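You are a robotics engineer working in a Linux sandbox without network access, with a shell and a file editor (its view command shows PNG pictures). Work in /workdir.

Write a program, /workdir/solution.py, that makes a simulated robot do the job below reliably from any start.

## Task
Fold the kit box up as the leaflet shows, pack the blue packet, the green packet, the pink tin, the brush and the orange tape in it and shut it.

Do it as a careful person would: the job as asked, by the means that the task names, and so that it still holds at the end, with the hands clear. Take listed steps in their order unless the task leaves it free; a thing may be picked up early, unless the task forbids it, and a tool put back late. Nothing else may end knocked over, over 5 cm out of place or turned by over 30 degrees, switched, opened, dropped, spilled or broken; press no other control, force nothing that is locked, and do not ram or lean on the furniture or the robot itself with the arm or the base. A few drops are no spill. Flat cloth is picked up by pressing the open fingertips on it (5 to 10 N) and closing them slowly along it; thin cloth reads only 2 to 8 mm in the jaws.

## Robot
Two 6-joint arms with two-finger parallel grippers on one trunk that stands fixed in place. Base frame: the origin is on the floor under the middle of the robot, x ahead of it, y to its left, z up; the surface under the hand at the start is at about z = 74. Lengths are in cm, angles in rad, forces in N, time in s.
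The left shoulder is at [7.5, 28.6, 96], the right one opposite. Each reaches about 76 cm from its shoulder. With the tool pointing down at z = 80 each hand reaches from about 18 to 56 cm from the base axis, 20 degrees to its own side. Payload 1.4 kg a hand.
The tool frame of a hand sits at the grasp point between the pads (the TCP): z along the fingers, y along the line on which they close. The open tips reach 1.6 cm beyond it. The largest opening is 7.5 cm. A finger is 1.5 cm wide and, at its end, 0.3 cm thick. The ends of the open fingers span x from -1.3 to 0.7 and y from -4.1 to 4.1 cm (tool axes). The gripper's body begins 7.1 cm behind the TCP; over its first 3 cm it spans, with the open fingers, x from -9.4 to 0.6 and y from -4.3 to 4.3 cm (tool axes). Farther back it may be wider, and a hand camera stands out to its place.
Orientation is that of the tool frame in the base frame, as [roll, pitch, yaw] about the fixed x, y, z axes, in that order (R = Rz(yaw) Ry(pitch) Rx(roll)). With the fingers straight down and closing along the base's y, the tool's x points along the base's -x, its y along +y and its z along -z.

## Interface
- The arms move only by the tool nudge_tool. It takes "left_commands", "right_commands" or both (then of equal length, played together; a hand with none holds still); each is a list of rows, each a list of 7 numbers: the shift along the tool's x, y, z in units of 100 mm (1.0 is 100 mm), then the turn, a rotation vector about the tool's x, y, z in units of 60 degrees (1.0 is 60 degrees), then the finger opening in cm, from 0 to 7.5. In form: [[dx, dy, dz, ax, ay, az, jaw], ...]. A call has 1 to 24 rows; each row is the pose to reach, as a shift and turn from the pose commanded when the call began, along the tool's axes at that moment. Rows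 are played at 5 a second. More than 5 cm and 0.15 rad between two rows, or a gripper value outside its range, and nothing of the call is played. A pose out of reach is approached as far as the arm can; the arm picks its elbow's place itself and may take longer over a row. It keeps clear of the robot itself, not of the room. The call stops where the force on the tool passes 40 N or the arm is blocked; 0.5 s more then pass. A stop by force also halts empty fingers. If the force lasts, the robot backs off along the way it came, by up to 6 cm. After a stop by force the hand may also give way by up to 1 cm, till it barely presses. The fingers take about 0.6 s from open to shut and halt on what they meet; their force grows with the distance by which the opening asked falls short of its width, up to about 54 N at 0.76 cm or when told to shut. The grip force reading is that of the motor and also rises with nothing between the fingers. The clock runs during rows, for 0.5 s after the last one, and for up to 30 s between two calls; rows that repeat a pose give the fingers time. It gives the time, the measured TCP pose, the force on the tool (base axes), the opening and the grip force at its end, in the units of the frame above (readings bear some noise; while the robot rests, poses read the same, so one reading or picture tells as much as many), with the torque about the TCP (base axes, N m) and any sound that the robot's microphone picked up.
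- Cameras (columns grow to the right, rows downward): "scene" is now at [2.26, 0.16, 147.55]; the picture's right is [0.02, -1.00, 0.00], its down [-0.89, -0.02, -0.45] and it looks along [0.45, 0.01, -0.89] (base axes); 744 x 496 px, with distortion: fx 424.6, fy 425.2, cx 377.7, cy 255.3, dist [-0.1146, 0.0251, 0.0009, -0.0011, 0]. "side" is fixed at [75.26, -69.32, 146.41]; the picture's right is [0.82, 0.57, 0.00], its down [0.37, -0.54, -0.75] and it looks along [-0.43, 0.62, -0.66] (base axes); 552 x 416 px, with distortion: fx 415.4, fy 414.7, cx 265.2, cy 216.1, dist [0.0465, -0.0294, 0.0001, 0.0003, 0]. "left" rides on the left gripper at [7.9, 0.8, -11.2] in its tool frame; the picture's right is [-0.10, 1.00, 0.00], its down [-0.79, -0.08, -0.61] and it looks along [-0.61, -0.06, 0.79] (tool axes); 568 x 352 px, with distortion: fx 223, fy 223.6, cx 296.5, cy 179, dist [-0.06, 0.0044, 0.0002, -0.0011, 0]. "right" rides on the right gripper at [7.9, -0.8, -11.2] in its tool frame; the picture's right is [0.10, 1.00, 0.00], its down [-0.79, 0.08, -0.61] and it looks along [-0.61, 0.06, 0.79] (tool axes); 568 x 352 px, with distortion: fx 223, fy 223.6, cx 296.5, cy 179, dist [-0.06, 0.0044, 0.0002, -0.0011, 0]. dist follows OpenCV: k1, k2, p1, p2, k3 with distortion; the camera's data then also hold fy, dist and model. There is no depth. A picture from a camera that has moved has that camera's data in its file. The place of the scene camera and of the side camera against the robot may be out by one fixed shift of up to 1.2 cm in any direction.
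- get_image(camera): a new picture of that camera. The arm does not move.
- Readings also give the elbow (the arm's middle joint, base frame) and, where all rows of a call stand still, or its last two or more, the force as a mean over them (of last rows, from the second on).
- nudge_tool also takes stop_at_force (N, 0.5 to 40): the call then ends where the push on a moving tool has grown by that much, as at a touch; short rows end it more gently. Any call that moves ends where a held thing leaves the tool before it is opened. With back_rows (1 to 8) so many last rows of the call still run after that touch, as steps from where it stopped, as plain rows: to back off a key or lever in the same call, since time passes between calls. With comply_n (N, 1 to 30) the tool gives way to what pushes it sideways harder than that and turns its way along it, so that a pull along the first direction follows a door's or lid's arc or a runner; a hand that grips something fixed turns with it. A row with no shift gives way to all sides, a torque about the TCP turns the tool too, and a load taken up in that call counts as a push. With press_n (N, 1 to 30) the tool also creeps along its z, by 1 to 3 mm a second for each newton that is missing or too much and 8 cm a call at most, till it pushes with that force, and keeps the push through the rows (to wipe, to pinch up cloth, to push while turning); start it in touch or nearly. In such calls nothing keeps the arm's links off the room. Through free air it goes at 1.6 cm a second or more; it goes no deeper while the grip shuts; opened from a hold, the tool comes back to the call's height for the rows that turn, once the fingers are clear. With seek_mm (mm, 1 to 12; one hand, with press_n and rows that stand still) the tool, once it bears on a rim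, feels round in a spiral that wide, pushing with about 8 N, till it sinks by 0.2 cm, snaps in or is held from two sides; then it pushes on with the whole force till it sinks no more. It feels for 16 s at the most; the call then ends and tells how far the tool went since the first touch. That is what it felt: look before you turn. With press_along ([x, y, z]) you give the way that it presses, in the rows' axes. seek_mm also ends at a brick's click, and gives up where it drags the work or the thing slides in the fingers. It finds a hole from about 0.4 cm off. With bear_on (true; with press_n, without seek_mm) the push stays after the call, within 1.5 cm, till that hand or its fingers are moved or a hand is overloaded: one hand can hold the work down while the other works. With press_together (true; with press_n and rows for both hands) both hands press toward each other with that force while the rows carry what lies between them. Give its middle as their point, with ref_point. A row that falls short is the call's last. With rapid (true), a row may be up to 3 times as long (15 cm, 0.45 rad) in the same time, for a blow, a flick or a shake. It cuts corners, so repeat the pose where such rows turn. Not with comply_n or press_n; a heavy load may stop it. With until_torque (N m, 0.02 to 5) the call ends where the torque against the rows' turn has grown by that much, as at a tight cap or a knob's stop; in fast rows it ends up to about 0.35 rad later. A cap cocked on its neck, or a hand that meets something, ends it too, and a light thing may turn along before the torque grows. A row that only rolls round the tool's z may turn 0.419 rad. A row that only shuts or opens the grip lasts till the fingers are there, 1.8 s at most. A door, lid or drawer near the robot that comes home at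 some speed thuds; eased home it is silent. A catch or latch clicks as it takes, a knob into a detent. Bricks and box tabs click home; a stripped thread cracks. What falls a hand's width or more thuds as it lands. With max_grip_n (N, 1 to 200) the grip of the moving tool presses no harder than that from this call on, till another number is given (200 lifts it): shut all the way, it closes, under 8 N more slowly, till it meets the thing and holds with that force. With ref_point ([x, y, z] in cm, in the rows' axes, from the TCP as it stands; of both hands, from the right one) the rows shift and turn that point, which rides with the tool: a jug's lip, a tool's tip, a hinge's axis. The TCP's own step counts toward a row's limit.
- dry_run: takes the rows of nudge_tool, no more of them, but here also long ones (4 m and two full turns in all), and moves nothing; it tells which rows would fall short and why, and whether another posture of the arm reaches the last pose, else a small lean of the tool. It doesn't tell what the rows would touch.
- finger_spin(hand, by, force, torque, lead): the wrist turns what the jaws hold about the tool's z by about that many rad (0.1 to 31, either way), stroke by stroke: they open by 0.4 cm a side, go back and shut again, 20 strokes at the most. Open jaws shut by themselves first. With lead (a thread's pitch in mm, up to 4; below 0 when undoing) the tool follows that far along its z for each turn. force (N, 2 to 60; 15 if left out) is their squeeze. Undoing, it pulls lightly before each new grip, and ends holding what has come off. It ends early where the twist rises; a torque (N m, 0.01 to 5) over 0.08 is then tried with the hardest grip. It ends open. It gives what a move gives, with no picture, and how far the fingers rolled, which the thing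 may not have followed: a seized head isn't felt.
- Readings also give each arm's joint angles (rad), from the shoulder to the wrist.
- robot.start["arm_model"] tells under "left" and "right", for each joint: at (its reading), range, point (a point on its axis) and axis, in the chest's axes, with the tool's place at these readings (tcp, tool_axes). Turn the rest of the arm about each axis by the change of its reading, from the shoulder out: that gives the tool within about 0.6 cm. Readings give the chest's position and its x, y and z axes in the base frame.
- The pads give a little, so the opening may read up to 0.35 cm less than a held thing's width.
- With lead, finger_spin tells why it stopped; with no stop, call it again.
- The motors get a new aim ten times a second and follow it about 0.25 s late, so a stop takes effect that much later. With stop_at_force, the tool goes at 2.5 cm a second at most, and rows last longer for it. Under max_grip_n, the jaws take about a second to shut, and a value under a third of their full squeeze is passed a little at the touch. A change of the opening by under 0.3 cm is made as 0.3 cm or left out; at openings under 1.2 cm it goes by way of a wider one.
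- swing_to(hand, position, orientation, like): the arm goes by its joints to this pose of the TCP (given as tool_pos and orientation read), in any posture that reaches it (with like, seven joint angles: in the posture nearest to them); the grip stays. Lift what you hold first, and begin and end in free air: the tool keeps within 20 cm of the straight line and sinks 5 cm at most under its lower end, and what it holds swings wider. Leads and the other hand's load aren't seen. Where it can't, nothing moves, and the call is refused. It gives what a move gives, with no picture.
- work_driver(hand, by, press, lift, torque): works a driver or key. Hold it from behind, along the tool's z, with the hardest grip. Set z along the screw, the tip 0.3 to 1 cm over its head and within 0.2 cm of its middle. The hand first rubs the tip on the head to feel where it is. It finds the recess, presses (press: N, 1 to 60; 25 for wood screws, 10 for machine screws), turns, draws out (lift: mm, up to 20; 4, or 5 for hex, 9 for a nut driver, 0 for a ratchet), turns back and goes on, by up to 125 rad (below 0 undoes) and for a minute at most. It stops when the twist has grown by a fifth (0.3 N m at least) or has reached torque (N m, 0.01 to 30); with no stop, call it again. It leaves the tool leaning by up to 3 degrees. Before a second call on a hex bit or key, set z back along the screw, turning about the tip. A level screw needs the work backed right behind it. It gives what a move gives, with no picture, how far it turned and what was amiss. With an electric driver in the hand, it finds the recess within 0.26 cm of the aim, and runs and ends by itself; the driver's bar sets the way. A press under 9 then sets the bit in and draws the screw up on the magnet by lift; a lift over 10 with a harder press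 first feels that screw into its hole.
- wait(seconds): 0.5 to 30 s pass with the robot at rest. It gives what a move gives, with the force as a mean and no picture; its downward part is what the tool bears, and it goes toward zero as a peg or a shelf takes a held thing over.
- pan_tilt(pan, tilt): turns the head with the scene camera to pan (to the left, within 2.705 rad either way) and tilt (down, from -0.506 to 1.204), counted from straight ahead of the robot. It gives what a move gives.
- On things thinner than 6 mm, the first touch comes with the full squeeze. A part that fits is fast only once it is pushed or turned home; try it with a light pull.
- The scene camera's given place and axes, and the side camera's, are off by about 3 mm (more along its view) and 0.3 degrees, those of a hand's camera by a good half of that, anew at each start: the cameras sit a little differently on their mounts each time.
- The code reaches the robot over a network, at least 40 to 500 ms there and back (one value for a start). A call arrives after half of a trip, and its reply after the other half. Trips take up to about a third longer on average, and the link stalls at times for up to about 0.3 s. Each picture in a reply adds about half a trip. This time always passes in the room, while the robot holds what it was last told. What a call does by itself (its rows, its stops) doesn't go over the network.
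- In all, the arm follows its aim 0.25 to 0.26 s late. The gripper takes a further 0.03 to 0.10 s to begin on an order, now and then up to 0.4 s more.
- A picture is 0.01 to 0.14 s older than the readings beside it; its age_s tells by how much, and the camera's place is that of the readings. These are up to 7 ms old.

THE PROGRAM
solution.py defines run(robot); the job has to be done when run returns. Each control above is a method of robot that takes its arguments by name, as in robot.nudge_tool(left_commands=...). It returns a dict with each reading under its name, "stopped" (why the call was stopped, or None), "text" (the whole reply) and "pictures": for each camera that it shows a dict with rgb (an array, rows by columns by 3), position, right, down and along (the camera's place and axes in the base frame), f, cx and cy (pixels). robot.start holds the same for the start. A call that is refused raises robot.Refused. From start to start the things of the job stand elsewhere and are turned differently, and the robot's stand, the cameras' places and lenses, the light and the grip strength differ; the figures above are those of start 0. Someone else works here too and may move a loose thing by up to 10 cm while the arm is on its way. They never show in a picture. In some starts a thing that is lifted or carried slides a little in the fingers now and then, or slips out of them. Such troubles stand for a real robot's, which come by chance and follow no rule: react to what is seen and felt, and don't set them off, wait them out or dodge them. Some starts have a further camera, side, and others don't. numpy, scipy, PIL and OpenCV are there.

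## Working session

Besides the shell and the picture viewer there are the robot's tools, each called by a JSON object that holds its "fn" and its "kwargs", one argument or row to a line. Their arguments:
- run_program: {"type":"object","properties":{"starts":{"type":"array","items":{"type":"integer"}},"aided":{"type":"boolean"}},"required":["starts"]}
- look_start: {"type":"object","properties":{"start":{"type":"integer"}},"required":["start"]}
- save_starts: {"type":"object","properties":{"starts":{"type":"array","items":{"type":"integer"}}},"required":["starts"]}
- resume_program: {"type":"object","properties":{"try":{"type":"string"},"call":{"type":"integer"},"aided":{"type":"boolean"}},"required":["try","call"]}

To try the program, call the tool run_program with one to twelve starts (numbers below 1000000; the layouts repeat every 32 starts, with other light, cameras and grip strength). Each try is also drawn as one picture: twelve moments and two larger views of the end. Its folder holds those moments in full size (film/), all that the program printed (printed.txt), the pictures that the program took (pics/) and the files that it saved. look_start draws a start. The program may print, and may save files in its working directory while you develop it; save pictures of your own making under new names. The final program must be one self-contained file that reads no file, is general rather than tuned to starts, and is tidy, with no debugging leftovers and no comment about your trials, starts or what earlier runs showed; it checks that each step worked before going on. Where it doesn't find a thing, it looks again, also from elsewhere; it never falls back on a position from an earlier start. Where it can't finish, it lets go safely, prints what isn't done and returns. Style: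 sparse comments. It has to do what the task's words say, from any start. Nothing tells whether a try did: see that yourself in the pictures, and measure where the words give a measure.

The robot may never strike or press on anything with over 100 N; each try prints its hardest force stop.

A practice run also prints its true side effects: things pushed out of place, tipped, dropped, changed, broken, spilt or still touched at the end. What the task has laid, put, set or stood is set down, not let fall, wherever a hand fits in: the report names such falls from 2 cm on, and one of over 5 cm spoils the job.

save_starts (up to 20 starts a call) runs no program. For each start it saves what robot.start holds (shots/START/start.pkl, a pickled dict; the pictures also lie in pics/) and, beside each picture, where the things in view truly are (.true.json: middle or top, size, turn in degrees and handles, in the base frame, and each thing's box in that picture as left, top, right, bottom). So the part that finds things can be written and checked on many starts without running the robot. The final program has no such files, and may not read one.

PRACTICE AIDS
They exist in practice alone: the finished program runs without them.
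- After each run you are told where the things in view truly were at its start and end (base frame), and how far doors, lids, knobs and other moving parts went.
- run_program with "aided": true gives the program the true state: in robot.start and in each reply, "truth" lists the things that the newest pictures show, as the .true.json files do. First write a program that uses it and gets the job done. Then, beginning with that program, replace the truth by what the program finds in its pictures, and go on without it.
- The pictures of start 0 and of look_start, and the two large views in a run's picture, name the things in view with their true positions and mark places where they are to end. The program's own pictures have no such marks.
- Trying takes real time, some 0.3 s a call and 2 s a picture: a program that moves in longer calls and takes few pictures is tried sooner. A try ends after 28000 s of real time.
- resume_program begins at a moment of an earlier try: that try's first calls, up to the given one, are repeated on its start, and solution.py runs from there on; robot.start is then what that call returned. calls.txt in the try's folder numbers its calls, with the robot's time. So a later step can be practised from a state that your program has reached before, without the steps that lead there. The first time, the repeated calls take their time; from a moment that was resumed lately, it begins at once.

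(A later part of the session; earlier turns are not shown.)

{"fn": "run_program", "kwargs": {
  "starts": [12,4,10,21,16,30],
  "aided": true
}}

```text
start 12: the program crashed; ended at 1265 s after 661 calls; force stops 1, the hardest at 41 N; side effects: wj kit is still touched; picture: runs/070_start12/film.png
truly, at the start (base frame, cm): kit box middle [40.5, -7.0, 74.1], turned 1.0 degrees; blue packet middle [65.3, -30.3, 74.9], turned -83.0 degrees; kit box inside top [40.5, -6.9, 74.3], turned 1.0 degrees; green packet middle [30.5, -34.2, 74.9], turned -124.0 degrees; pink tin middle [51.6, -34.0, 74.8], turned 94.0 degrees; brush middle [43.1, 39.7, 74.9], turned -75.0 degrees; orange tape middle [44.0, 49.0, 74.9], turned 101.0 degrees; kit box lid flap middle [39.8, 26.7, 74.1], turned to 0.0 degrees (shut 90.0, open 0.0); clamp bar middle [55.0, -74.0, 74.5], turned 0.0 degrees; kit box left lid wing middle [28.3, 16.0, 74.1], turned to 0.0 degrees (shut 90.0, open 0.0); kit box inner wall middle [40.8, -24.5, 74.1], turned to -0.0 degrees (shut 90.0, open 0.0); kit box lid middle [40.0, 15.9, 74.1], turned to 0.0 degrees (shut 90.0, open 0.0); kit box wall top middle [40.7, -21.6, 74.1], turned to -0.0 degrees (shut 90.0, open 0.0); kit box left front ear middle [28.0, -19.0, 74.1], turned to -0.0 degrees (shut 90.0, open 0.0); kit box front wall middle [40.7, -18.7, 74.1], turned to -0.0 degrees (shut 90.0, open 0.0); kit box right lid wing middle [51.7, 16.5, 74.1], turned to 0.0 degrees (shut 90.0, open 0.0)
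truly, at the end (base frame, cm): kit box middle [35.7, -7.7, 74.1], turned 23.0 degrees; blue packet middle [65.3, -30.3, 74.9], turned -83.0 degrees; kit box inside top [35.7, -7.5, 74.3], turned 23.0 degrees; green packet middle [30.5, -34.2, 74.9], turned -124.0 degrees; pink tin middle [51.6, -34.0, 74.8], turned 94.0 degrees; brush middle [43.1, 39.7, 74.9], turned -75.0 degrees; orange tape middle [44.0, 49.0, 74.9], turned 101.0 degrees; kit box inner wall middle [39.7, -16.8, 79.6], turned to 78.1 degrees (shut 90.0, open 0.0); kit box back wall middle [31.1, 3.1, 74.2], turned to 0.3 degrees (shut 90.0, open 0.0); kit box wall top middle [40.6, -19.0, 78.5], turned to 32.7 degrees (shut 90.0, open 0.0); kit box left back ear middle [25.4, -2.2, 76.7], turned to 83.9 degrees (shut 90.0, open 0.0); kit box front wall middle [40.0, -17.5, 76.2], turned to 52.2 degrees (shut 90.0, open 0.0); kit box right back ear middle [38.9, 3.8, 76.9], turned to 80.8 degrees (shut 90.0, open 0.0); kit box left front ear middle [32.6, -18.7, 76.7], turned to 88.5 degrees (shut 90.0, open 0.0); kit box right front ear middle [46.2, -13.1, 76.9], turned to 84.4 degrees (shut 90.0, open 0.0); kit box left side middle [26.4, -11.7, 76.7], turned to 89.5 degrees (shut 90.0, open 0.0)
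truly, parts that move: kit box lid flap turns from 90 (shut) to 0 (open) degrees: 0 at the start, 0 to 0.4 on the way, 0.3 at the end; kit box left lid wing turns from 90 (shut) to 0 (open) degrees: 0 at the start, 0 to 0.1 on the way, 0.1 at the end; kit box inner wall turns from 90 (shut) to 0 (open) degrees: -0 at the start, -0 to 134.4 on the way, 78.1 at the end; kit box lid turns from 90 (shut) to 0 (open) degrees: 0 at the start, -1 to 7 on the way, -0.1 at the end; kit box wall top turns from 90 (shut) to 0 (open) degrees: -0 at the start, -3.5 to 60.1 on the way, 32.7 at the end; kit box left front ear turns from 90 (shut) to 0 (open) degrees: -0 at the start, -76.6 to 166.8 on the way, 88.5 at the end; kit box front wall turns from 90 (shut) to 0 (open) degrees: -0 at the start, -1.6 to 90.7 on the way, 52.2 at the end; kit box right lid wing turns from 90 (shut) to 0 (open) degrees: 0 at the start, 0 to 0.6 on the way, 0.6 at the end
Traceback (most recent call last):
  File "solution.py", line 2215, in run
    f(); job.checkpoint(n)
    ~^^
  File "solution.py", line 1806, in fold_front
    self.persist('rolling the front wall over', lambda: self.tucked, step, 12, family('front'))
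    ~~~~~~~~~~~~^^^^^^^^^^^^^^^^^^^^^^^^^^^^^^^^^^^^^^^^^^^^^^^^^^^^^^^^^^^^^^^^^^^^^^^^^^^^^^^
  File "solution.py", line 1672, in persist
    raise Trouble(what + ' is not done')
<run_path>.Trouble: rolling the front wall over is not done

start 4: the program crashed; ended at 136 s after 89 calls; force stops 0; side effects: none; picture: runs/070_start4/film.png
truly, at the start (base frame, cm): kit box middle [47.6, -4.0, 74.1], turned 2.0 degrees; blue packet middle [66.5, -30.0, 74.9], turned -73.0 degrees; kit box inside top [47.6, -3.8, 74.3], turned 2.0 degrees; green packet middle [56.8, -35.4, 74.9], turned 11.0 degrees; pink tin middle [48.4, -46.1, 74.8], turned 81.0 degrees; brush middle [48.3, 37.9, 74.9], turned 5.0 degrees; orange tape middle [63.0, 34.1, 74.9], turned -2.0 degrees; kit box lid flap middle [46.7, 29.7, 74.1], turned to 0.0 degrees (shut 90.0, open 0.0); kit box left lid wing middle [35.3, 18.9, 74.1], turned to 0.0 degrees (shut 90.0, open 0.0); kit box lid middle [47.0, 18.9, 74.1], turned to 0.0 degrees (shut 90.0, open 0.0); kit box left front ear middle [35.3, -16.1, 74.1], turned to -0.0 degrees (shut 90.0, open 0.0); kit box inner wall middle [48.1, -21.5, 74.1], turned to -0.0 degrees (shut 90.0, open 0.0); kit box right lid wing middle [58.7, 19.6, 74.1], turned to 0.0 degrees (shut 90.0, open 0.0); kit box wall top middle [48.0, -18.6, 74.1], turned to -0.0 degrees (shut 90.0, open 0.0)
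truly, at the end (base frame, cm): kit box middle [47.2, -4.2, 74.1], turned 2.0 degrees; blue packet middle [66.5, -30.0, 74.9], turned -73.0 degrees; kit box inside top [47.2, -4.0, 74.3], turned 2.0 degrees; green packet middle [56.8, -35.4, 74.9], turned 11.0 degrees; pink tin middle [48.4, -46.1, 74.8], turned 81.0 degrees; brush middle [48.3, 37.9, 74.9], turned 5.0 degrees; orange tape middle [63.0, 34.1, 74.9], turned -2.0 degrees; kit box left lid wing middle [34.7, 18.7, 74.2], turned to 0.0 degrees (shut 90.0, open 0.0); kit box left front ear middle [35.0, -16.4, 74.8], turned to 0.0 degrees (shut 90.0, open 0.0); kit box lid flap middle [46.0, 29.5, 74.1], turned to 0.0 degrees (shut 90.0, open 0.0); kit box inner wall middle [47.9, -21.6, 74.2], turned to -0.0 degrees (shut 90.0, open 0.0); kit box wall top middle [47.8, -18.8, 74.2], turned to -0.0 degrees (shut 90.0, open 0.0); kit box lid middle [46.4, 18.8, 74.2], turned to -0.0 degrees (shut 90.0, open 0.0); kit box front wall middle [47.7, -15.9, 74.2], turned to 0.0 degrees (shut 90.0, open 0.0); kit box left back ear middle [34.2, 7.0, 74.8], turned to 0.0 degrees (shut 90.0, open 0.0); kit box left side middle [34.6, -4.6, 74.8], turned to 15.0 degrees (shut 90.0, open 0.0)
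truly, parts that move: kit box lid flap turns from 90 (shut) to 0 (open) degrees: 0 at the start, 0 to 0 on the way, 0 at the end; kit box left lid wing turns from 90 (shut) to 0 (open) degrees: 0 at the start, 0 to 0 on the way, 0 at the end; kit box lid turns from 90 (shut) to 0 (open) degrees: 0 at the start, 0 to 0 on the way, -0 at the end; kit box left front ear turns from 90 (shut) to 0 (open) degrees: -0 at the start, -0 to -0 on the way, 0 at the end; kit box inner wall turns from 90 (shut) to 0 (open) degrees: -0 at the start, -0 to -0 on the way, -0 at the end; kit box right lid wing turns from 90 (shut) to 0 (open) degrees: 0 at the start, 0 to 0 on the way, 0 at the end; kit box wall top turns from 90 (shut) to 0 (open) degrees: -0 at the start, -0 to -0 on the way, -0 at the end; kit box front wall turns from 90 (shut) to 0 (open) degrees: -0 at the start, -0 to 0.1 on the way, 0 at the end
Traceback (most recent call last):
  File "solution.py", line 2215, in run
    f(); job.checkpoint(n)
    ~^^
  File "solution.py", line 1823, in sides
    self.fold(name, 70)
    ~~~~~~~~~^^^^^^^^^^
  File "solution.py", line 1682, in fold
    self.persist('folding the ' + name, lambda: self.box.angle[name] > enough, step, 12, [name])
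    ~~~~~~~~~~~~^^^^^^^^^^^^^^^^^^^^^^^^^^^^^^^^^^^^^^^^^^^^^^^^^^^^^^^^^^^^^^^^^^^^^^^^^^^^^^^^
  File "solution.py", line 1672, in persist
    raise Trouble(what + ' is not done')
<run_path>.Trouble: folding the side- is not done

start 10: the program crashed; ended at 1172 s after 611 calls; force stops 0; side effects: none; picture: runs/070_start10/film.png
truly, at the start (base frame, cm): kit box middle [33.9, -0.1, 74.1], turned -9.0 degrees; blue packet middle [60.6, -29.5, 74.9], turned -49.0 degrees; kit box inside top [33.9, 0.0, 74.3], turned -9.0 degrees; green packet middle [36.3, -29.5, 74.9], turned 38.0 degrees; pink tin middle [28.3, -23.9, 74.8], turned 86.0 degrees; brush middle [24.5, 41.5, 74.9], turned -112.0 degrees; orange tape middle [44.3, 43.9, 74.9], turned 87.0 degrees; kit box back wall middle [35.7, 11.4, 74.1], turned to -0.0 degrees (shut 90.0, open 0.0); kit box left back ear middle [23.1, 13.3, 74.1], turned to 0.0 degrees (shut 90.0, open 0.0); kit box lid middle [37.4, 22.5, 74.1], turned to 0.0 degrees (shut 90.0, open 0.0); kit box left lid wing middle [25.9, 24.6, 74.1], turned to 0.0 degrees (shut 90.0, open 0.0); kit box left side middle [21.3, 1.8, 74.1], turned to 0.0 degrees (shut 90.0, open 0.0); kit box right back ear middle [48.2, 9.4, 74.1], turned to 0.0 degrees (shut 90.0, open 0.0); kit box left front ear middle [19.6, -9.8, 74.1], turned to -0.0 degrees (shut 90.0, open 0.0); kit box front wall middle [32.1, -11.7, 74.1], turned to -0.0 degrees (shut 90.0, open 0.0); kit box wall top middle [31.7, -14.6, 74.1], turned to -0.0 degrees (shut 90.0, open 0.0)
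truly, at the end (base frame, cm): kit box middle [38.9, -7.3, 74.2], turned 7.0 degrees; blue packet middle [60.6, -29.5, 74.9], turned -49.0 degrees; kit box inside top [38.8, -7.1, 74.3], turned 7.0 degrees; green packet middle [36.3, -29.5, 74.9], turned 38.0 degrees; pink tin middle [28.3, -23.9, 74.8], turned 86.0 degrees; brush middle [24.5, 41.5, 74.9], turned -112.0 degrees; orange tape middle [44.3, 43.9, 74.9], turned 87.0 degrees; kit box lid flap middle [34.6, 26.1, 74.2], turned to 0.4 degrees (shut 90.0, open 0.0); kit box inner wall middle [40.7, -22.0, 78.1], turned to 58.0 degrees (shut 90.0, open 0.0); kit box left front ear middle [32.4, -17.1, 77.1], turned to 88.0 degrees (shut 90.0, open 0.0); kit box wall top middle [40.7, -21.6, 75.4], turned to 17.1 degrees (shut 90.0, open 0.0); kit box front wall middle [40.3, -18.9, 74.7], turned to 12.3 degrees (shut 90.0, open 0.0); kit box left lid wing middle [24.3, 14.3, 74.2], turned to 0.4 degrees (shut 90.0, open 0.0); kit box lid middle [36.0, 15.5, 74.1], turned to 0.0 degrees (shut 90.0, open 0.0); kit box left side middle [28.4, -8.6, 76.7], turned to 82.0 degrees (shut 90.0, open 0.0); kit box right front ear middle [47.3, -15.3, 76.9], turned to 85.5 degrees (shut 90.0, open 0.0)
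truly, parts that move: kit box back wall turns from 90 (shut) to 0 (open) degrees: -0 at the start, -2.2 to 3.6 on the way, -0 at the end; kit box left back ear turns from 90 (shut) to 0 (open) degrees: 0 at the start, -17.7 to 169.1 on the way, 88.4 at the end; kit box lid turns from 90 (shut) to 0 (open) degrees: 0 at the start, -0.3 to 8.4 on the way, 0 at the end; kit box left lid wing turns from 90 (shut) to 0 (open) degrees: 0 at the start, 0 to 0.6 on the way, 0.4 at the end; kit box left side turns from 90 (shut) to 0 (open) degrees: 0 at the start, 0 to 145.7 on the way, 82 at the end; kit box right back ear turns from 90 (shut) to 0 (open) degrees: 0 at the start, -47.7 to 155.7 on the way, 82.6 at the end; kit box left front ear turns from 90 (shut) to 0 (open) degrees: -0 at the start, -17.6 to 167.5 on the way, 88 at the end; kit box front wall turns from 90 (shut) to 0 (open) degrees: -0 at the start, -1.2 to 90.6 on the way, 12.3 at the end
Traceback (most recent call last):
  File "solution.py", line 2215, in run
    f(); job.checkpoint(n)
    ~^^
  File "solution.py", line 1806, in fold_front
    self.persist('rolling the front wall over', lambda: self.tucked, step, 12, family('front'))
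    ~~~~~~~~~~~~^^^^^^^^^^^^^^^^^^^^^^^^^^^^^^^^^^^^^^^^^^^^^^^^^^^^^^^^^^^^^^^^^^^^^^^^^^^^^^^
  File "solution.py", line 1672, in persist
    raise Trouble(what + ' is not done')
<run_path>.Trouble: rolling the front wall over is not done

start 21: the program crashed; ended at 847 s after 441 calls; force stops 1, the hardest at 40 N; side effects: wj kit front is still touched; wj kit inner is still touched; picture: runs/070_start21/film.png
truly, at the start (base frame, cm): kit box middle [39.3, 18.6, 74.1], turned 6.0 degrees; blue packet middle [32.4, -18.5, 74.9], turned 136.0 degrees; kit box inside top [39.2, 18.8, 74.3], turned 6.0 degrees; green packet middle [59.5, -16.2, 74.9], turned -135.0 degrees; pink tin middle [64.9, -0.4, 74.8], turned 26.0 degrees; brush middle [25.1, 59.6, 74.9], turned -101.0 degrees; orange tape middle [35.6, 64.0, 74.9], turned -97.0 degrees; kit box left lid wing middle [25.2, 40.5, 74.1], turned to 0.0 degrees (shut 90.0, open 0.0); kit box lid flap middle [35.7, 52.1, 74.1], turned to 0.0 degrees (shut 90.0, open 0.0); kit box lid middle [36.9, 41.4, 74.1], turned to 0.0 degrees (shut 90.0, open 0.0); clamp bar middle [50.0, -54.0, 74.5], turned 0.0 degrees; kit box left back ear middle [25.4, 28.9, 74.1], turned to 0.0 degrees (shut 90.0, open 0.0); kit box back wall middle [38.0, 30.3, 74.1], turned to -0.0 degrees (shut 90.0, open 0.0); kit box right lid wing middle [48.5, 43.0, 74.1], turned to 0.0 degrees (shut 90.0, open 0.0); purple swatch middle [41.0, -71.0, 74.4], turned -90.0 degrees; kit box left side middle [26.6, 17.3, 74.1], turned to 0.0 degrees (shut 90.0, open 0.0)
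truly, at the end (base frame, cm): kit box middle [39.0, 11.0, 78.5], turned 3.0 degrees; blue packet middle [31.7, -18.9, 74.9], turned 146.0 degrees; kit box inside top [39.0, 11.2, 78.6], turned 3.0 degrees; green packet middle [59.5, -16.2, 74.9], turned -135.0 degrees; pink tin middle [64.9, -0.4, 74.8], turned 26.0 degrees; brush middle [25.1, 59.6, 74.9], turned -101.0 degrees; orange tape middle [35.6, 64.0, 74.9], turned -97.0 degrees; kit box inner wall middle [39.4, 4.6, 86.1], turned to 89.7 degrees (shut 90.0, open 0.0); kit box front wall middle [39.5, 2.2, 84.0], turned to 66.5 degrees (shut 90.0, open 0.0); kit box wall top middle [39.5, 2.1, 86.9], turned to 29.3 degrees (shut 90.0, open 0.0); kit box left front ear middle [32.2, 3.2, 83.8], turned to 91.0 degrees (shut 90.0, open 0.0); kit box right front ear middle [46.7, 3.9, 83.9], turned to 88.8 degrees (shut 90.0, open 0.0); kit box left side middle [28.8, 11.3, 80.9], turned to 89.1 degrees (shut 90.0, open 0.0); kit box right side middle [49.1, 12.5, 80.9], turned to 88.9 degrees (shut 90.0, open 0.0); kit box right back ear middle [45.8, 20.8, 78.0], turned to 85.7 degrees (shut 90.0, open 0.0); kit box left back ear middle [31.1, 20.0, 78.0], turned to 84.7 degrees (shut 90.0, open 0.0)
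truly, parts that move: kit box left lid wing turns from 90 (shut) to 0 (open) degrees: 0 at the start, 0 to 0.5 on the way, 0.4 at the end; kit box lid flap turns from 90 (shut) to 0 (open) degrees: 0 at the start, 0 to 0.3 on the way, 0.3 at the end; kit box lid turns from 90 (shut) to 0 (open) degrees: 0 at the start, -0.1 to 8 on the way, 6.1 at the end; kit box left back ear turns from 90 (shut) to 0 (open) degrees: 0 at the start, -57.8 to 160.8 on the way, 84.7 at the end; kit box back wall turns from 90 (shut) to 0 (open) degrees: -0 at the start, -4.4 to 15.6 on the way, 10.3 at the end; kit box right lid wing turns from 90 (shut) to 0 (open) degrees: 0 at the start, 0 to 0.7 on the way, 0.6 at the end; kit box left side turns from 90 (shut) to 0 (open) degrees: 0 at the start, 0 to 156.1 on the way, 89.1 at the end; kit box right back ear turns from 90 (shut) to 0 (open) degrees: 0 at the start, -44.5 to 159.8 on the way, 85.7 at the end
py", line 1801, in step
    return self.tuck()
           ~~~~~~~~~^^
  File "solution.py", line 1783, in tuck
    self.move(arm, [key(foot, R, 0, -(4 + 1.5 * squeeze) * EZ)], step=1., hold=4)
    ~~~~~~~~~^^^^^^^^^^^^^^^^^^^^^^^^^^^^^^^^^^^^^^^^^^^^^^^^^^^^^^^^^^^^^^^^^^^^
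  File "solution.py", line 848, in move
    self.play(arm, arm.commands(track), jaws, **options)
    ~~~~~~~~~^^^^^^^^^^^^^^^^^^^^^^^^^^^^^^^^^^^^^^^^^^^
  File "solution.py", line 2163, in play
    return super().play(arm, aims, jaws, hold, **options)
           ~~~~~~~~~~~~^^^^^^^^^^^^^^^^^^^^^^^^^^^^^^^^^^
  File "solution.py", line 829, in play
    raise Trouble(f"the {arm.name} arm {reply['stopped']}")
<run_path>.Trouble: the right arm stopped in row 8 (right hand): the force on the tool passed its limit at 40 N (the readings are from after the stop); the commanded pose is now the measured one

During handling of the above exception, another exception occurred:

Traceback (most recent call last):
  File "solution.py", line 2215, in run
    f(); job.checkpoint(n)
    ~^^
  File "solution.py", line 1806, in fold_front
    self.persist('rolling the front wall over', lambda: self.tucked, step, 12, family('front'))
    ~~~~~~~~~~~~^^^^^^^^^^^^^^^^^^^^^^^^^^^^^^^^^^^^^^^^^^^^^^^^^^^^^^^^^^^^^^^^^^^^^^^^^^^^^^^
  File "solution.py", line 1669, in persist
    self.review()
    ~~~~~~~~~~~^^
  File "solution.py", line 1159, in review
    self.stand_back()
    ~~~~~~~~~~~~~~~^^
  File "solution.py", line 1155, in stand_back
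    self.park(arm)
    ~~~~~~~~~^^^^^
  File "solution.py", line 964, in park
    self.travel(arm, plan.keys[0])
    ~~~~~~~~~~~^^^^^^^^^^^^^^^^^^^
  File "solution.py", line 953, in travel
    self.play(arm, arm.commands([(q, np.zeros(6)) for q in best[1]]), [jaw] * len(best[1]))
    ~~~~~~~~~^^^^^^^^^^^^^^^^^^^^^^^^^^^^^^^^^^^^^^^^^^^^^^^^^^^^^^^^^^^^^^^^^^^^^^^^^^^^^^
  File "solution.py", line 2163, in play
    return super().play(arm, aims, jaws, hold, **options)
           ~~~~~~~~~~~~^^^^^^^^^^^^^^^^^^^^^^^^^^^^^^^^^^
  File "solution.py", line 829, in play
    raise Trouble(f"the {arm.name} arm {reply['stopped']}")
<run_path>.Trouble: the left arm stopped in row 14 (right hand): the held thing left the tool; the commanded pose is now the measured one

start 16: the program crashed; ended at 1081 s after 567 calls; force stops 2, the hardest at 40 N; side effects: wj kit lid is still touched; picture: runs/070_start16/film.png
truly, at the start (base frame, cm): kit box middle [50.7, -9.8, 74.1], turned 23.0 degrees; blue packet middle [42.8, -36.9, 74.9], turned -142.0 degrees; kit box inside top [50.6, -9.6, 74.3], turned 23.0 degrees; green packet middle [78.0, -31.6, 74.9], turned 78.0 degrees; pink tin middle [52.1, -37.9, 74.8], turned 66.0 degrees; brush middle [57.2, 32.4, 74.9], turned 28.0 degrees; orange tape middle [46.0, 47.1, 74.9], turned 151.0 degrees; kit box left side middle [39.0, -14.7, 74.1], turned to 0.0 degrees (shut 90.0, open 0.0); kit box left front ear middle [43.6, -25.6, 74.1], turned to -0.0 degrees (shut 90.0, open 0.0); kit box left back ear middle [34.4, -4.0, 74.1], turned to 0.0 degrees (shut 90.0, open 0.0); kit box front wall middle [55.3, -20.6, 74.1], turned to -0.0 degrees (shut 90.0, open 0.0); kit box wall top middle [56.4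, -23.2, 74.1], turned to -0.0 degrees (shut 90.0, open 0.0); kit box back wall middle [46.1, 1.0, 74.1], turned to -0.0 degrees (shut 90.0, open 0.0); kit box inner wall middle [57.5, -25.8, 74.1], turned to -0.0 degrees (shut 90.0, open 0.0); kit box lid flap middle [37.5, 21.2, 74.1], turned to 0.0 degrees (shut 90.0, open 0.0); kit box left lid wing middle [30.8, 7.1, 74.1], turned to 0.0 degrees (shut 90.0, open 0.0)
truly, at the end (base frame, cm): kit box middle [41.0, -10.7, 74.2], turned 2.0 degrees; blue packet middle [42.8, -36.9, 74.9], turned -142.0 degrees; kit box inside top [41.0, -10.5, 74.3], turned 2.0 degrees; green packet middle [78.0, -31.6, 74.9], turned 78.0 degrees; pink tin middle [52.1, -37.9, 74.8], turned 66.0 degrees; brush middle [62.2, 31.6, 74.9], turned 72.0 degrees; orange tape middle [46.0, 47.1, 74.9], turned 151.0 degrees; kit box lid middle [40.1, 12.2, 74.1], turned to 0.1 degrees (shut 90.0, open 0.0); kit box back wall middle [40.5, 1.0, 74.1], turned to -0.1 degrees (shut 90.0, open 0.0); kit box inner wall middle [41.5, -23.7, 80.4], turned to 51.8 degrees (shut 90.0, open 0.0); kit box wall top middle [41.6, -24.0, 77.7], turned to 10.3 degrees (shut 90.0, open 0.0); kit box left back ear middle [33.0, -2.1, 77.1], turned to 88.3 degrees (shut 90.0, open 0.0); kit box front wall middle [41.5, -21.8, 75.8], turned to 39.6 degrees (shut 90.0, open 0.0); kit box left front ear middle [33.8, -19.9, 77.1], turned to 88.6 degrees (shut 90.0, open 0.0); kit box left lid wing middle [28.4, 12.1, 74.1], turned to 0.0 degrees (shut 90.0, open 0.0); kit box right back ear middle [48.7, -1.3, 77.3], turned to 84.6 degrees (shut 90.0, open 0.0)
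truly, parts that move: kit box left side turns from 90 (shut) to 0 (open) degrees: 0 at the start, 0 to 145 on the way, 82 at the end; kit box left front ear turns from 90 (shut) to 0 (open) degrees: -0 at the start, -15.3 to 167.9 on the way, 88.6 at the end; kit box left back ear turns from 90 (shut) to 0 (open) degrees: 0 at the start, -15.4 to 169.7 on the way, 88.3 at the end; kit box front wall turns from 90 (shut) to 0 (open) degrees: -0 at the start, -2.4 to 92.3 on the way, 39.6 at the end; kit box wall top turns from 90 (shut) to 0 (open) degrees: -0 at the start, -4.8 to 34.8 on the way, 10.3 at the end; kit box back wall turns from 90 (shut) to 0 (open) degrees: -0 at the start, -1.5 to 2 on the way, -0.1 at the end; kit box inner wall turns from 90 (shut) to 0 (open) degrees: -0 at the start, -0 to 130.1 on the way, 51.8 at the end; kit box lid flap turns from 90 (shut) to 0 (open) degrees: 0 at the start, 0 to 0.1 on the way, 0.1 at the end
Traceback (most recent call last):
  File "solution.py", line 2215, in run
    f(); job.checkpoint(n)
    ~^^
  File "solution.py", line 1806, in fold_front
    self.persist('rolling the front wall over', lambda: self.tucked, step, 12, family('front'))
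    ~~~~~~~~~~~~^^^^^^^^^^^^^^^^^^^^^^^^^^^^^^^^^^^^^^^^^^^^^^^^^^^^^^^^^^^^^^^^^^^^^^^^^^^^^^^
  File "solution.py", line 1672, in persist
    raise Trouble(what + ' is not done')
<run_path>.Trouble: rolling the front wall over is not done

start 30: the program crashed; ended at 1131 s after 643 calls; force stops 2, the hardest at 40 N; side effects: wj kit lid is still touched; picture: runs/070_start30/film.png
truly, at the start (base frame, cm): kit box middle [46.6, 8.4, 74.1], turned -176.0 degrees; blue packet middle [37.9, -36.4, 74.9], turned 12.0 degrees; kit box inside top [46.7, 8.2, 74.3], turned -176.0 degrees; green packet middle [51.3, -35.0, 74.9], turned 3.0 degrees; pink tin middle [61.1, -31.7, 74.8], turned 164.0 degrees; brush middle [50.4, 57.9, 74.9], turned 32.0 degrees; orange tape middle [36.7, 47.9, 74.9], turned 126.0 degrees; clamp bar middle [60.0, -64.0, 74.5], turned 0.0 degrees; kit box lid flap middle [48.7, -25.3, 74.1], turned to 0.0 degrees (shut 90.0, open 0.0); kit box inner wall middle [45.6, 25.8, 74.1], turned to -0.0 degrees (shut 90.0, open 0.0); purple swatch middle [51.0, -81.0, 74.4], turned -90.0 degrees; kit box wall top middle [45.7, 22.9, 74.1], turned to -0.0 degrees (shut 90.0, open 0.0); kit box right front ear middle [33.2, 19.3, 74.1], turned to -0.0 degrees (shut 90.0, open 0.0); kit box right lid wing middle [36.4, -15.6, 74.1], turned to 0.0 degrees (shut 90.0, open 0.0); kit box front wall middle [45.9, 20.1, 74.1], turned to -0.0 degrees (shut 90.0, open 0.0); kit box lid middle [48.1, -14.5, 74.1], turned to 0.0 degrees (shut 90.0, open 0.0)
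truly, at the end (base frame, cm): kit box middle [33.8, 1.1, 74.2], turned 169.0 degrees; blue packet middle [38.0, -36.9, 74.9], turned 18.0 degrees; kit box inside top [33.8, 1.0, 74.3], turned 169.0 degrees; green packet middle [51.3, -35.0, 74.9], turned 3.0 degrees; pink tin middle [61.1, -31.7, 74.8], turned 164.0 degrees; brush middle [50.4, 57.9, 74.9], turned 32.0 degrees; orange tape middle [36.7, 47.9, 74.9], turned 126.0 degrees; kit box lid middle [29.4, -21.4, 74.1], turned to 0.1 degrees (shut 90.0, open 0.0); kit box inner wall middle [36.4, 14.2, 80.1], turned to 42.4 degrees (shut 90.0, open 0.0); kit box back wall middle [31.5, -10.4, 74.1], turned to -0.1 degrees (shut 90.0, open 0.0); kit box left lid wing middle [40.8, -24.0, 74.2], turned to 0.2 degrees (shut 90.0, open 0.0); kit box left back ear middle [39.5, -9.4, 77.0], turned to 81.7 degrees (shut 90.0, open 0.0); kit box wall top middle [36.5, 14.4, 77.3], turned to 23.1 degrees (shut 90.0, open 0.0); kit box right front ear middle [28.2, 11.3, 77.0], turned to 88.3 degrees (shut 90.0, open 0.0); kit box front wall middle [36.0, 12.2, 75.6], turned to 34.4 degrees (shut 90.0, open 0.0); kit box right back ear middle [24.6, -6.1, 77.0], turned to 87.8 degrees (shut 90.0, open 0.0)
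truly, parts that move: kit box lid flap turns from 90 (shut) to 0 (open) degrees: 0 at the start, 0 to 0.1 on the way, 0.1 at the end; kit box inner wall turns from 90 (shut) to 0 (open) degrees: -0 at the start, -0 to 123.4 on the way, 42.4 at the end; kit box wall top turns from 90 (shut) to 0 (open) degrees: -0 at the start, -3.8 to 60.6 on the way, 23.1 at the end; kit box right front ear turns from 90 (shut) to 0 (open) degrees: -0 at the start, -18.6 to 167.4 on the way, 88.3 at the end; kit box right lid wing turns from 90 (shut) to 0 (open) degrees: 0 at the start, 0 to 0.5 on the way, 0.3 at the end; kit box front wall turns from 90 (shut) to 0 (open) degrees: -0 at the start, -1.8 to 90.6 on the way, 34.4 at the end; kit box lid turns from 90 (shut) to 0 (open) degrees: 0 at the start, -0.1 to 2.8 on the way, 0.1 at the end; kit box right side turns from 90 (shut) to 0 (open) degrees: 0 at the start, 0 to 145.9 on the way, 83.6 at the end
Traceback (most recent call last):
  File "solution.py", line 2215, in run
    f(); job.checkpoint(n)
    ~^^
  File "solution.py", line 1806, in fold_front
    self.persist('rolling the front wall over', lambda: self.tucked, step, 12, family('front'))
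    ~~~~~~~~~~~~^^^^^^^^^^^^^^^^^^^^^^^^^^^^^^^^^^^^^^^^^^^^^^^^^^^^^^^^^^^^^^^^^^^^^^^^^^^^^^^
  File "solution.py", line 1672, in persist
    raise Trouble(what + ' is not done')
<run_path>.Trouble: rolling the front wall over is not done
```

```bash
cd /workdir; ls runs | tail -12; wc -l src/*; cat runs/070_start12/log.txt | cut -c1-220
```

```text
069_start10
069_start12
069_start16
069_start21
069_start30
069_start4
070_start10
070_start12
070_start16
070_start21
070_start30
070_start4
    86 src/a_base.py
   134 src/b_reach.py
   126 src/c_arm.py
    94 src/d_box.py
   164 src/d_room.py
   174 src/d_view.py
   215 src/e_rig.py
   199 src/f_eyes.py
   306 src/g_strokes.py
   347 src/h_fold.py
   159 src/i_pack.py
    96 src/j_shut.py
   100 src/x_aid.py
    39 src/x_eyes.py
    16 src/x_main.py
  2255 total
43 59s cal None [ 24.5  95.  -55.5  61.2] [66.6 11.4 10.9] {'blue ': 0.9, 'green': 0.9, 'pink ': 0.9, 'orang': 1.1, 'brush': 0.7} | [41. -7.  1.] [ 0.6  0.4 -0.2]  
checkpoint cal call 44
51 70s slide r m6.3 [41.1 -6.6  0. ] [39.1 -3.6  0. ] | [40. -5.  0.] [0.5 0.4 0.1]  
63 88s pinch r m0.8 side- [42.] [ 5.1 20.7  4.1 15.1] | [40. -5.  0.] [ 0.6  0.4 -0.7]  s- 15/20
75 105s pinch r m1.3 side- [42.] [ 5.6 21.3  2.8 13.4] | [40. -5. -0.] [ 0.7  0.4 -0. ]  s- 39/41
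83 123s slide l m6.3 [40.1 -4.9 -0. ] [38.1 -7.9 -0. ] | [39. -7.  1.] [ 0.6  0.3 -0. ]  
94 142s roll l m2.2 side- [145.] 0.23 | [39. -7. -0.] [ 0.6  0.4 -0.3]  s- 73/74
104 165s slide r m1.1 [39.1 -6.9 -0. ] [35.1 -3.9 -0. ] | [35. -4. -0.] [ 0.5  0.4 -0.1]  
116 183s pinch r m1.3 side+ [42.] [ 4.7 10.2  3.6  0.1] | [35. -4. -1.] [ 0.4  0.4 -0.8]  
129 206s pinch r m0.8 side+ [42.] [4.7 7.9 3.7 0.1] | [34. -4. -2.] [ 0.5  0.3 -0.7]  s+ 12/7
142 231s pinch l m1.3 side+ [42.] [ 4.7 15.1  3.2 19.8] | [35. -4. -2.] [ 0.7  0.4 -0.7]  s+ 23/29
154 256s roll r m0.2 side+ [145.] 0.27 | [35. -4. -5.] [0.6 0.4 0.2]  s+ 73/73
checkpoint sides call 155
168 283s flatten r m3.1 side+ | [35. -4. -5.] [0.6 0.4 0.2]  s+ 85/85 fe+ -37/-37 be+ -36/-49
183 316s flatten r m0.0 side- | [35. -4. -5.] [ 0.5  0.4 -0.8]  be+ -36/-37 s- 81/82 fe- -20/-6 be- -3/-6
201 350s flatten l m0.6 side- | [35. -4. -5.] [ 0.5  0.4 -0.9]  s- 89/89 fe- -35/-38 be- -35/-36
checkpoint flat call 202
217 378s pinch r m0.8 inner [42.] [ 4.9 11.   3.9 12.7] | [35. -4. -5.] [ 0.6  0.3 -0.5]  inn 13/16
225 393s slide r m4.2 [34.8 -4.3 -0.1] [38.8 -7.3  0.2] | [39. -8. 10.] [ 0.5  0.5 -0.4]  
241 431s ear l m0.0 back ear+ [162.] 0.34 | [39. -8. 13.] [ 0.6  0.4 -0.8]  be+ 75/76
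252 458s slide r m4.8 [38.5 -8.2  0.2] [36.5 -2.2  0.1] | [37. -2.  6.] [ 0.4  0.4 -0.5]  fro 6/0
266 489s ear l m0.9 back ear+ [170.] 0.34 | [37. -3. 10.] [ 0.7  0.4 -0. ]  be+ 81/82
277 515s slide r m4.5 [36.6 -2.6  0.2] [42.6 -5.6  0.5] | [42. -6. 24.] [ 0.6  0.4 -0.7]  inn 8/16
293 554s ear r m0.8 back ear- [170.] 0.23 | [43. -7. 24.] [0.5 0.4 0.1]  fro 1~0 inn 12~16 be- 85/85
303 575s slide r m3.4 [42.6 -6.5  0.4] [36.6 -3.5  0. ] | [37. -3.  1.] [ 0.4  0.4 -0.5]  
320 615s ear r m2.3 front ear+ [170.] 0.32 | [37. -4.  1.] [ 0.5  0.3 -0. ]  fe+ 88/84
330 636s slide r m4.1 [36.8 -3.6  0. ] [36.8 -6.6  0.4] | [37. -7. 23.] [ 0.5  0.4 -0.4]  
345 672s ear r m2.1 front ear- [170.] 0.22 | [37. -7. 23.] [ 0.6  0.4 -0.3]  inn 5/16 fe- 89/88
checkpoint ears call 346
360 698s pinch r m0.8 inner [42.] [ 4.6  6.3  2.9 11.9] | [37. -8. 22.] [ 0.5  0.3 -0.6]  inn 34/34
rolling the front wall over: the panel is not between the fingers
381 740s review None | [37. -7. 23.] [ 0.6  0.4 -0.3]  inn 12/25 fe+ 84~82
rolling the front wall over: the panel is not between the fingers
401 778s review None | [37. -7. 23.] [ 0.6  0.4 -0. ]  fro 6/-0
rolling the front wall over: the panel is not between the fingers
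421 818s review None | [36. -7. 23.] [ 0.6  0.4 -0.2]  
rolling the front wall over: the panel is not between the fingers
441 857s review None | [36. -6. 23.] [0.6 0.5 0.1]  
rolling the front wall over: the panel is not between the fingers
461 896s review None | [36. -7. 23.] [0.6 0.4 0.1]  
476 924s raise r m1.4 | [36. -7. 23.] [ 0.6  0.3 -0.2]  fro 42/45 inn 39/33 fe+ 83/90
485 942s tuck r m3.3 -0.5 [-0.2 -9.   2.2] 0.83 49.5 | [36. -7. 23.] [ 0.5  0.4 -0.2]  fro 43/91 inn 35/179
490 952s stroke r m3.3 9 0.88 [-0.1 -8.9 -0. ] [ -0.4  -0.1 -10.5] | [36. -7. 23.] [ 0.5  0.5 -0.2]  
495 962s stroke r m3.3 12 0.94 [-0.1 -8.9  0. ] [ -0.4  -0.2 -15.3] | [36. -7. 23.] [ 0.5  0.5 -0.2]  
500 971s stroke r m3.3 7 0.92 [-0.1 -9.   0. ] [-0.3  0.2 -5.9] | [36. -7. 23.] [ 0.5  0.5 -0.2]  
505 981s stroke r m3.3 15 0.92 [-0.1 -9.   0. ] [ -0.1   0.  -20.2] | [36. -7. 23.] [ 0.5  0.5 -0.2]  
510 986s tucked r m3.3 False False | [36. -7. 23.] [ 0.6  0.3 -0.3]  fro 47/52 inn 108/106 fe+ 83/84
521 1004s tuck r m5.1 0.24 [-0.2 -9.1  4.6] 2.14 50.7 | [36. -7. 23.] [ 0.6  0.3 -0.1]  fro 46/79 inn 109/122 fe+ 83/89 fe- 88/99
522 1008s rock r m5.1 0.0 | [36. -7. 23.] [ 0.6  0.3 -0.1]  fro 46/63 inn 109/115 fe- 88/88
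527 1016s stroke r m5.1 9 0.0 [-0.1 -8.4  4.4] [  1.1  -0.1 -32. ] | [36. -7. 23.] [ 0.6  0.3 -0.1]  inn 109/121
532 1026s stroke r m5.1 12 0.0 [-0.1 -8.9  4.4] [  1.2   0.4 -36.6] | [36. -7. 23.] [ 0.6  0.3 -0.1]  fro 46/60
537 1036s stroke r m5.1 7 0.05 [-0.1 -8.8  4.4] [  1.    0.3 -29.1] | [36. -7. 23.] [ 0.6  0.3 -0.1]  
    542 stopped in row 9 (right hand): the force on the tool passed its limit at 41 N (the readings are from after the stop); the commanded pose is now the measured one
rolling the front wall over: the right arm stopped in row 9 (right hand): the force on the tool passed its limit at 41 N (the readings are from after the stop); the commanded pose is now the measured one
553 1063s review None | [36. -7. 23.] [ 0.7  0.4 -0.1]  fro 40/52 inn 114/103 fe+ 84/84
567 1088s tuck r m5.1 -0.04 [-0.6 -8.4  4. ] 1.66 50.5 | [36. -7. 23.] [0.7 0.5 0. ]  fro 42/91 inn 111/140 fe+ 84/95 s- 90/92 fe- 88/94
568 1091s rock r m5.1 0.9 | [36. -7. 23.] [0.7 0.5 0. ]  inn 111/169 fe+ 84/90 fe- 88/90
573 1100s stroke r m5.1 9 1.28 [-0.5 -8.6  0.4] [-2.8 -1.7 -8.2] | [36. -7. 23.] [0.6 0.5 0. ]  inn 111/174
578 1110s stroke r m5.1 12 1.04 [-1.4 -8.6  0.2] [ -1.5  -1.2 -16.2] | [36. -7. 23.] [0.6 0.5 0. ]  inn 111/177
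583 1121s stroke r m5.1 7 0.95 [-1.3 -8.7  0.3] [-1.3 -0.9 -8.4] | [36. -7. 23.] [0.6 0.6 0. ]  
588 1132s stroke r m5.1 15 0.86 [-1.8 -8.7  0.1] [ -1.5  -1.  -21.8] | [36. -7. 23.] [0.6 0.6 0. ]  
593 1137s tucked r m5.1 False False | [36. -7. 23.] [ 0.7  0.3 -0. ]  fro 49/52 inn 110/109 fe+ 83/84
602 1154s tuck r m5.1 -0.22 [-1.3 -8.8  0.7] 0.83 51.0 | [36. -7. 23.] [ 0.6  0.3 -0. ]  fro 48/91 inn 111/179 fe+ 81/90
607 1163s stroke r m5.1 9 0.94 [-1.3 -8.8  0.3] [ -1.3  -0.6 -12.3] | [36. -7. 23.] [ 0.6  0.3 -0. ]  
612 1173s stroke r m5.1 12 0.9 [-1.3 -8.8  0.3] [ -1.3  -0.7 -17.3] | [36. -7. 23.] [ 0.6  0.3 -0. ]  
617 1182s stroke r m5.1 7 1.1 [-1.2 -8.9  0.3] [-1.7 -0.6 -7.7] | [36. -7. 23.] [ 0.6  0.4 -0. ]  
622 1192s stroke r m5.1 15 0.92 [-1.7 -8.8  0.2] [ -1.6  -0.9 -21.7] | [36. -7. 23.] [ 0.5  0.4 -0. ]  
627 1198s tucked r m5.1 False False | [36. -7. 23.] [0.7 0.3 0.1]  fro 48/52 inn 111/110 fe+ 81/84
635 1213s tuck r m5.1 0.0 [-1.3 -7.7  2. ] 3.76 42.0 | [36. -7. 23.] [0.6 0.4 0.1]  fro 47/86 inn 112/132 fe+ 79/89
636 1216s rock r m5.1 0.85 | [36. -7. 23.] [0.6 0.4 0.1]  fro 47/91 inn 112/179
641 1230s stroke r m5.1 9 1.13 [-1.4 -8.7  0.3] [ -1.2  -0.9 -11.8] | [36. -7. 23.] [0.6 0.4 0.1]  inn 112/176
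646 1240s stroke r m5.1 12 0.97 [-1.7 -8.8  0.3] [ -0.9  -0.6 -18.1] | [36. -7. 23.] [0.5 0.4 0.1]  
651 1249s stroke r m5.1 7 1.13 [-1.5 -8.7  0.3] [-1.2 -0.9 -8.3] | [36. -7. 23.] [0.5 0.4 0.1]  
656 1259s stroke r m5.1 15 0.9 [-1.8 -8.8  0.2] [ -1.5  -0.8 -21.8] | [36. -7. 23.] [0.5 0.5 0.1]  inn 112/180
661 1265s tucked r m5.1 False False | [36. -7. 23.] [0.7 0.4 0.4]  fro 49/52 inn 112/111 fe+ 78/84
```

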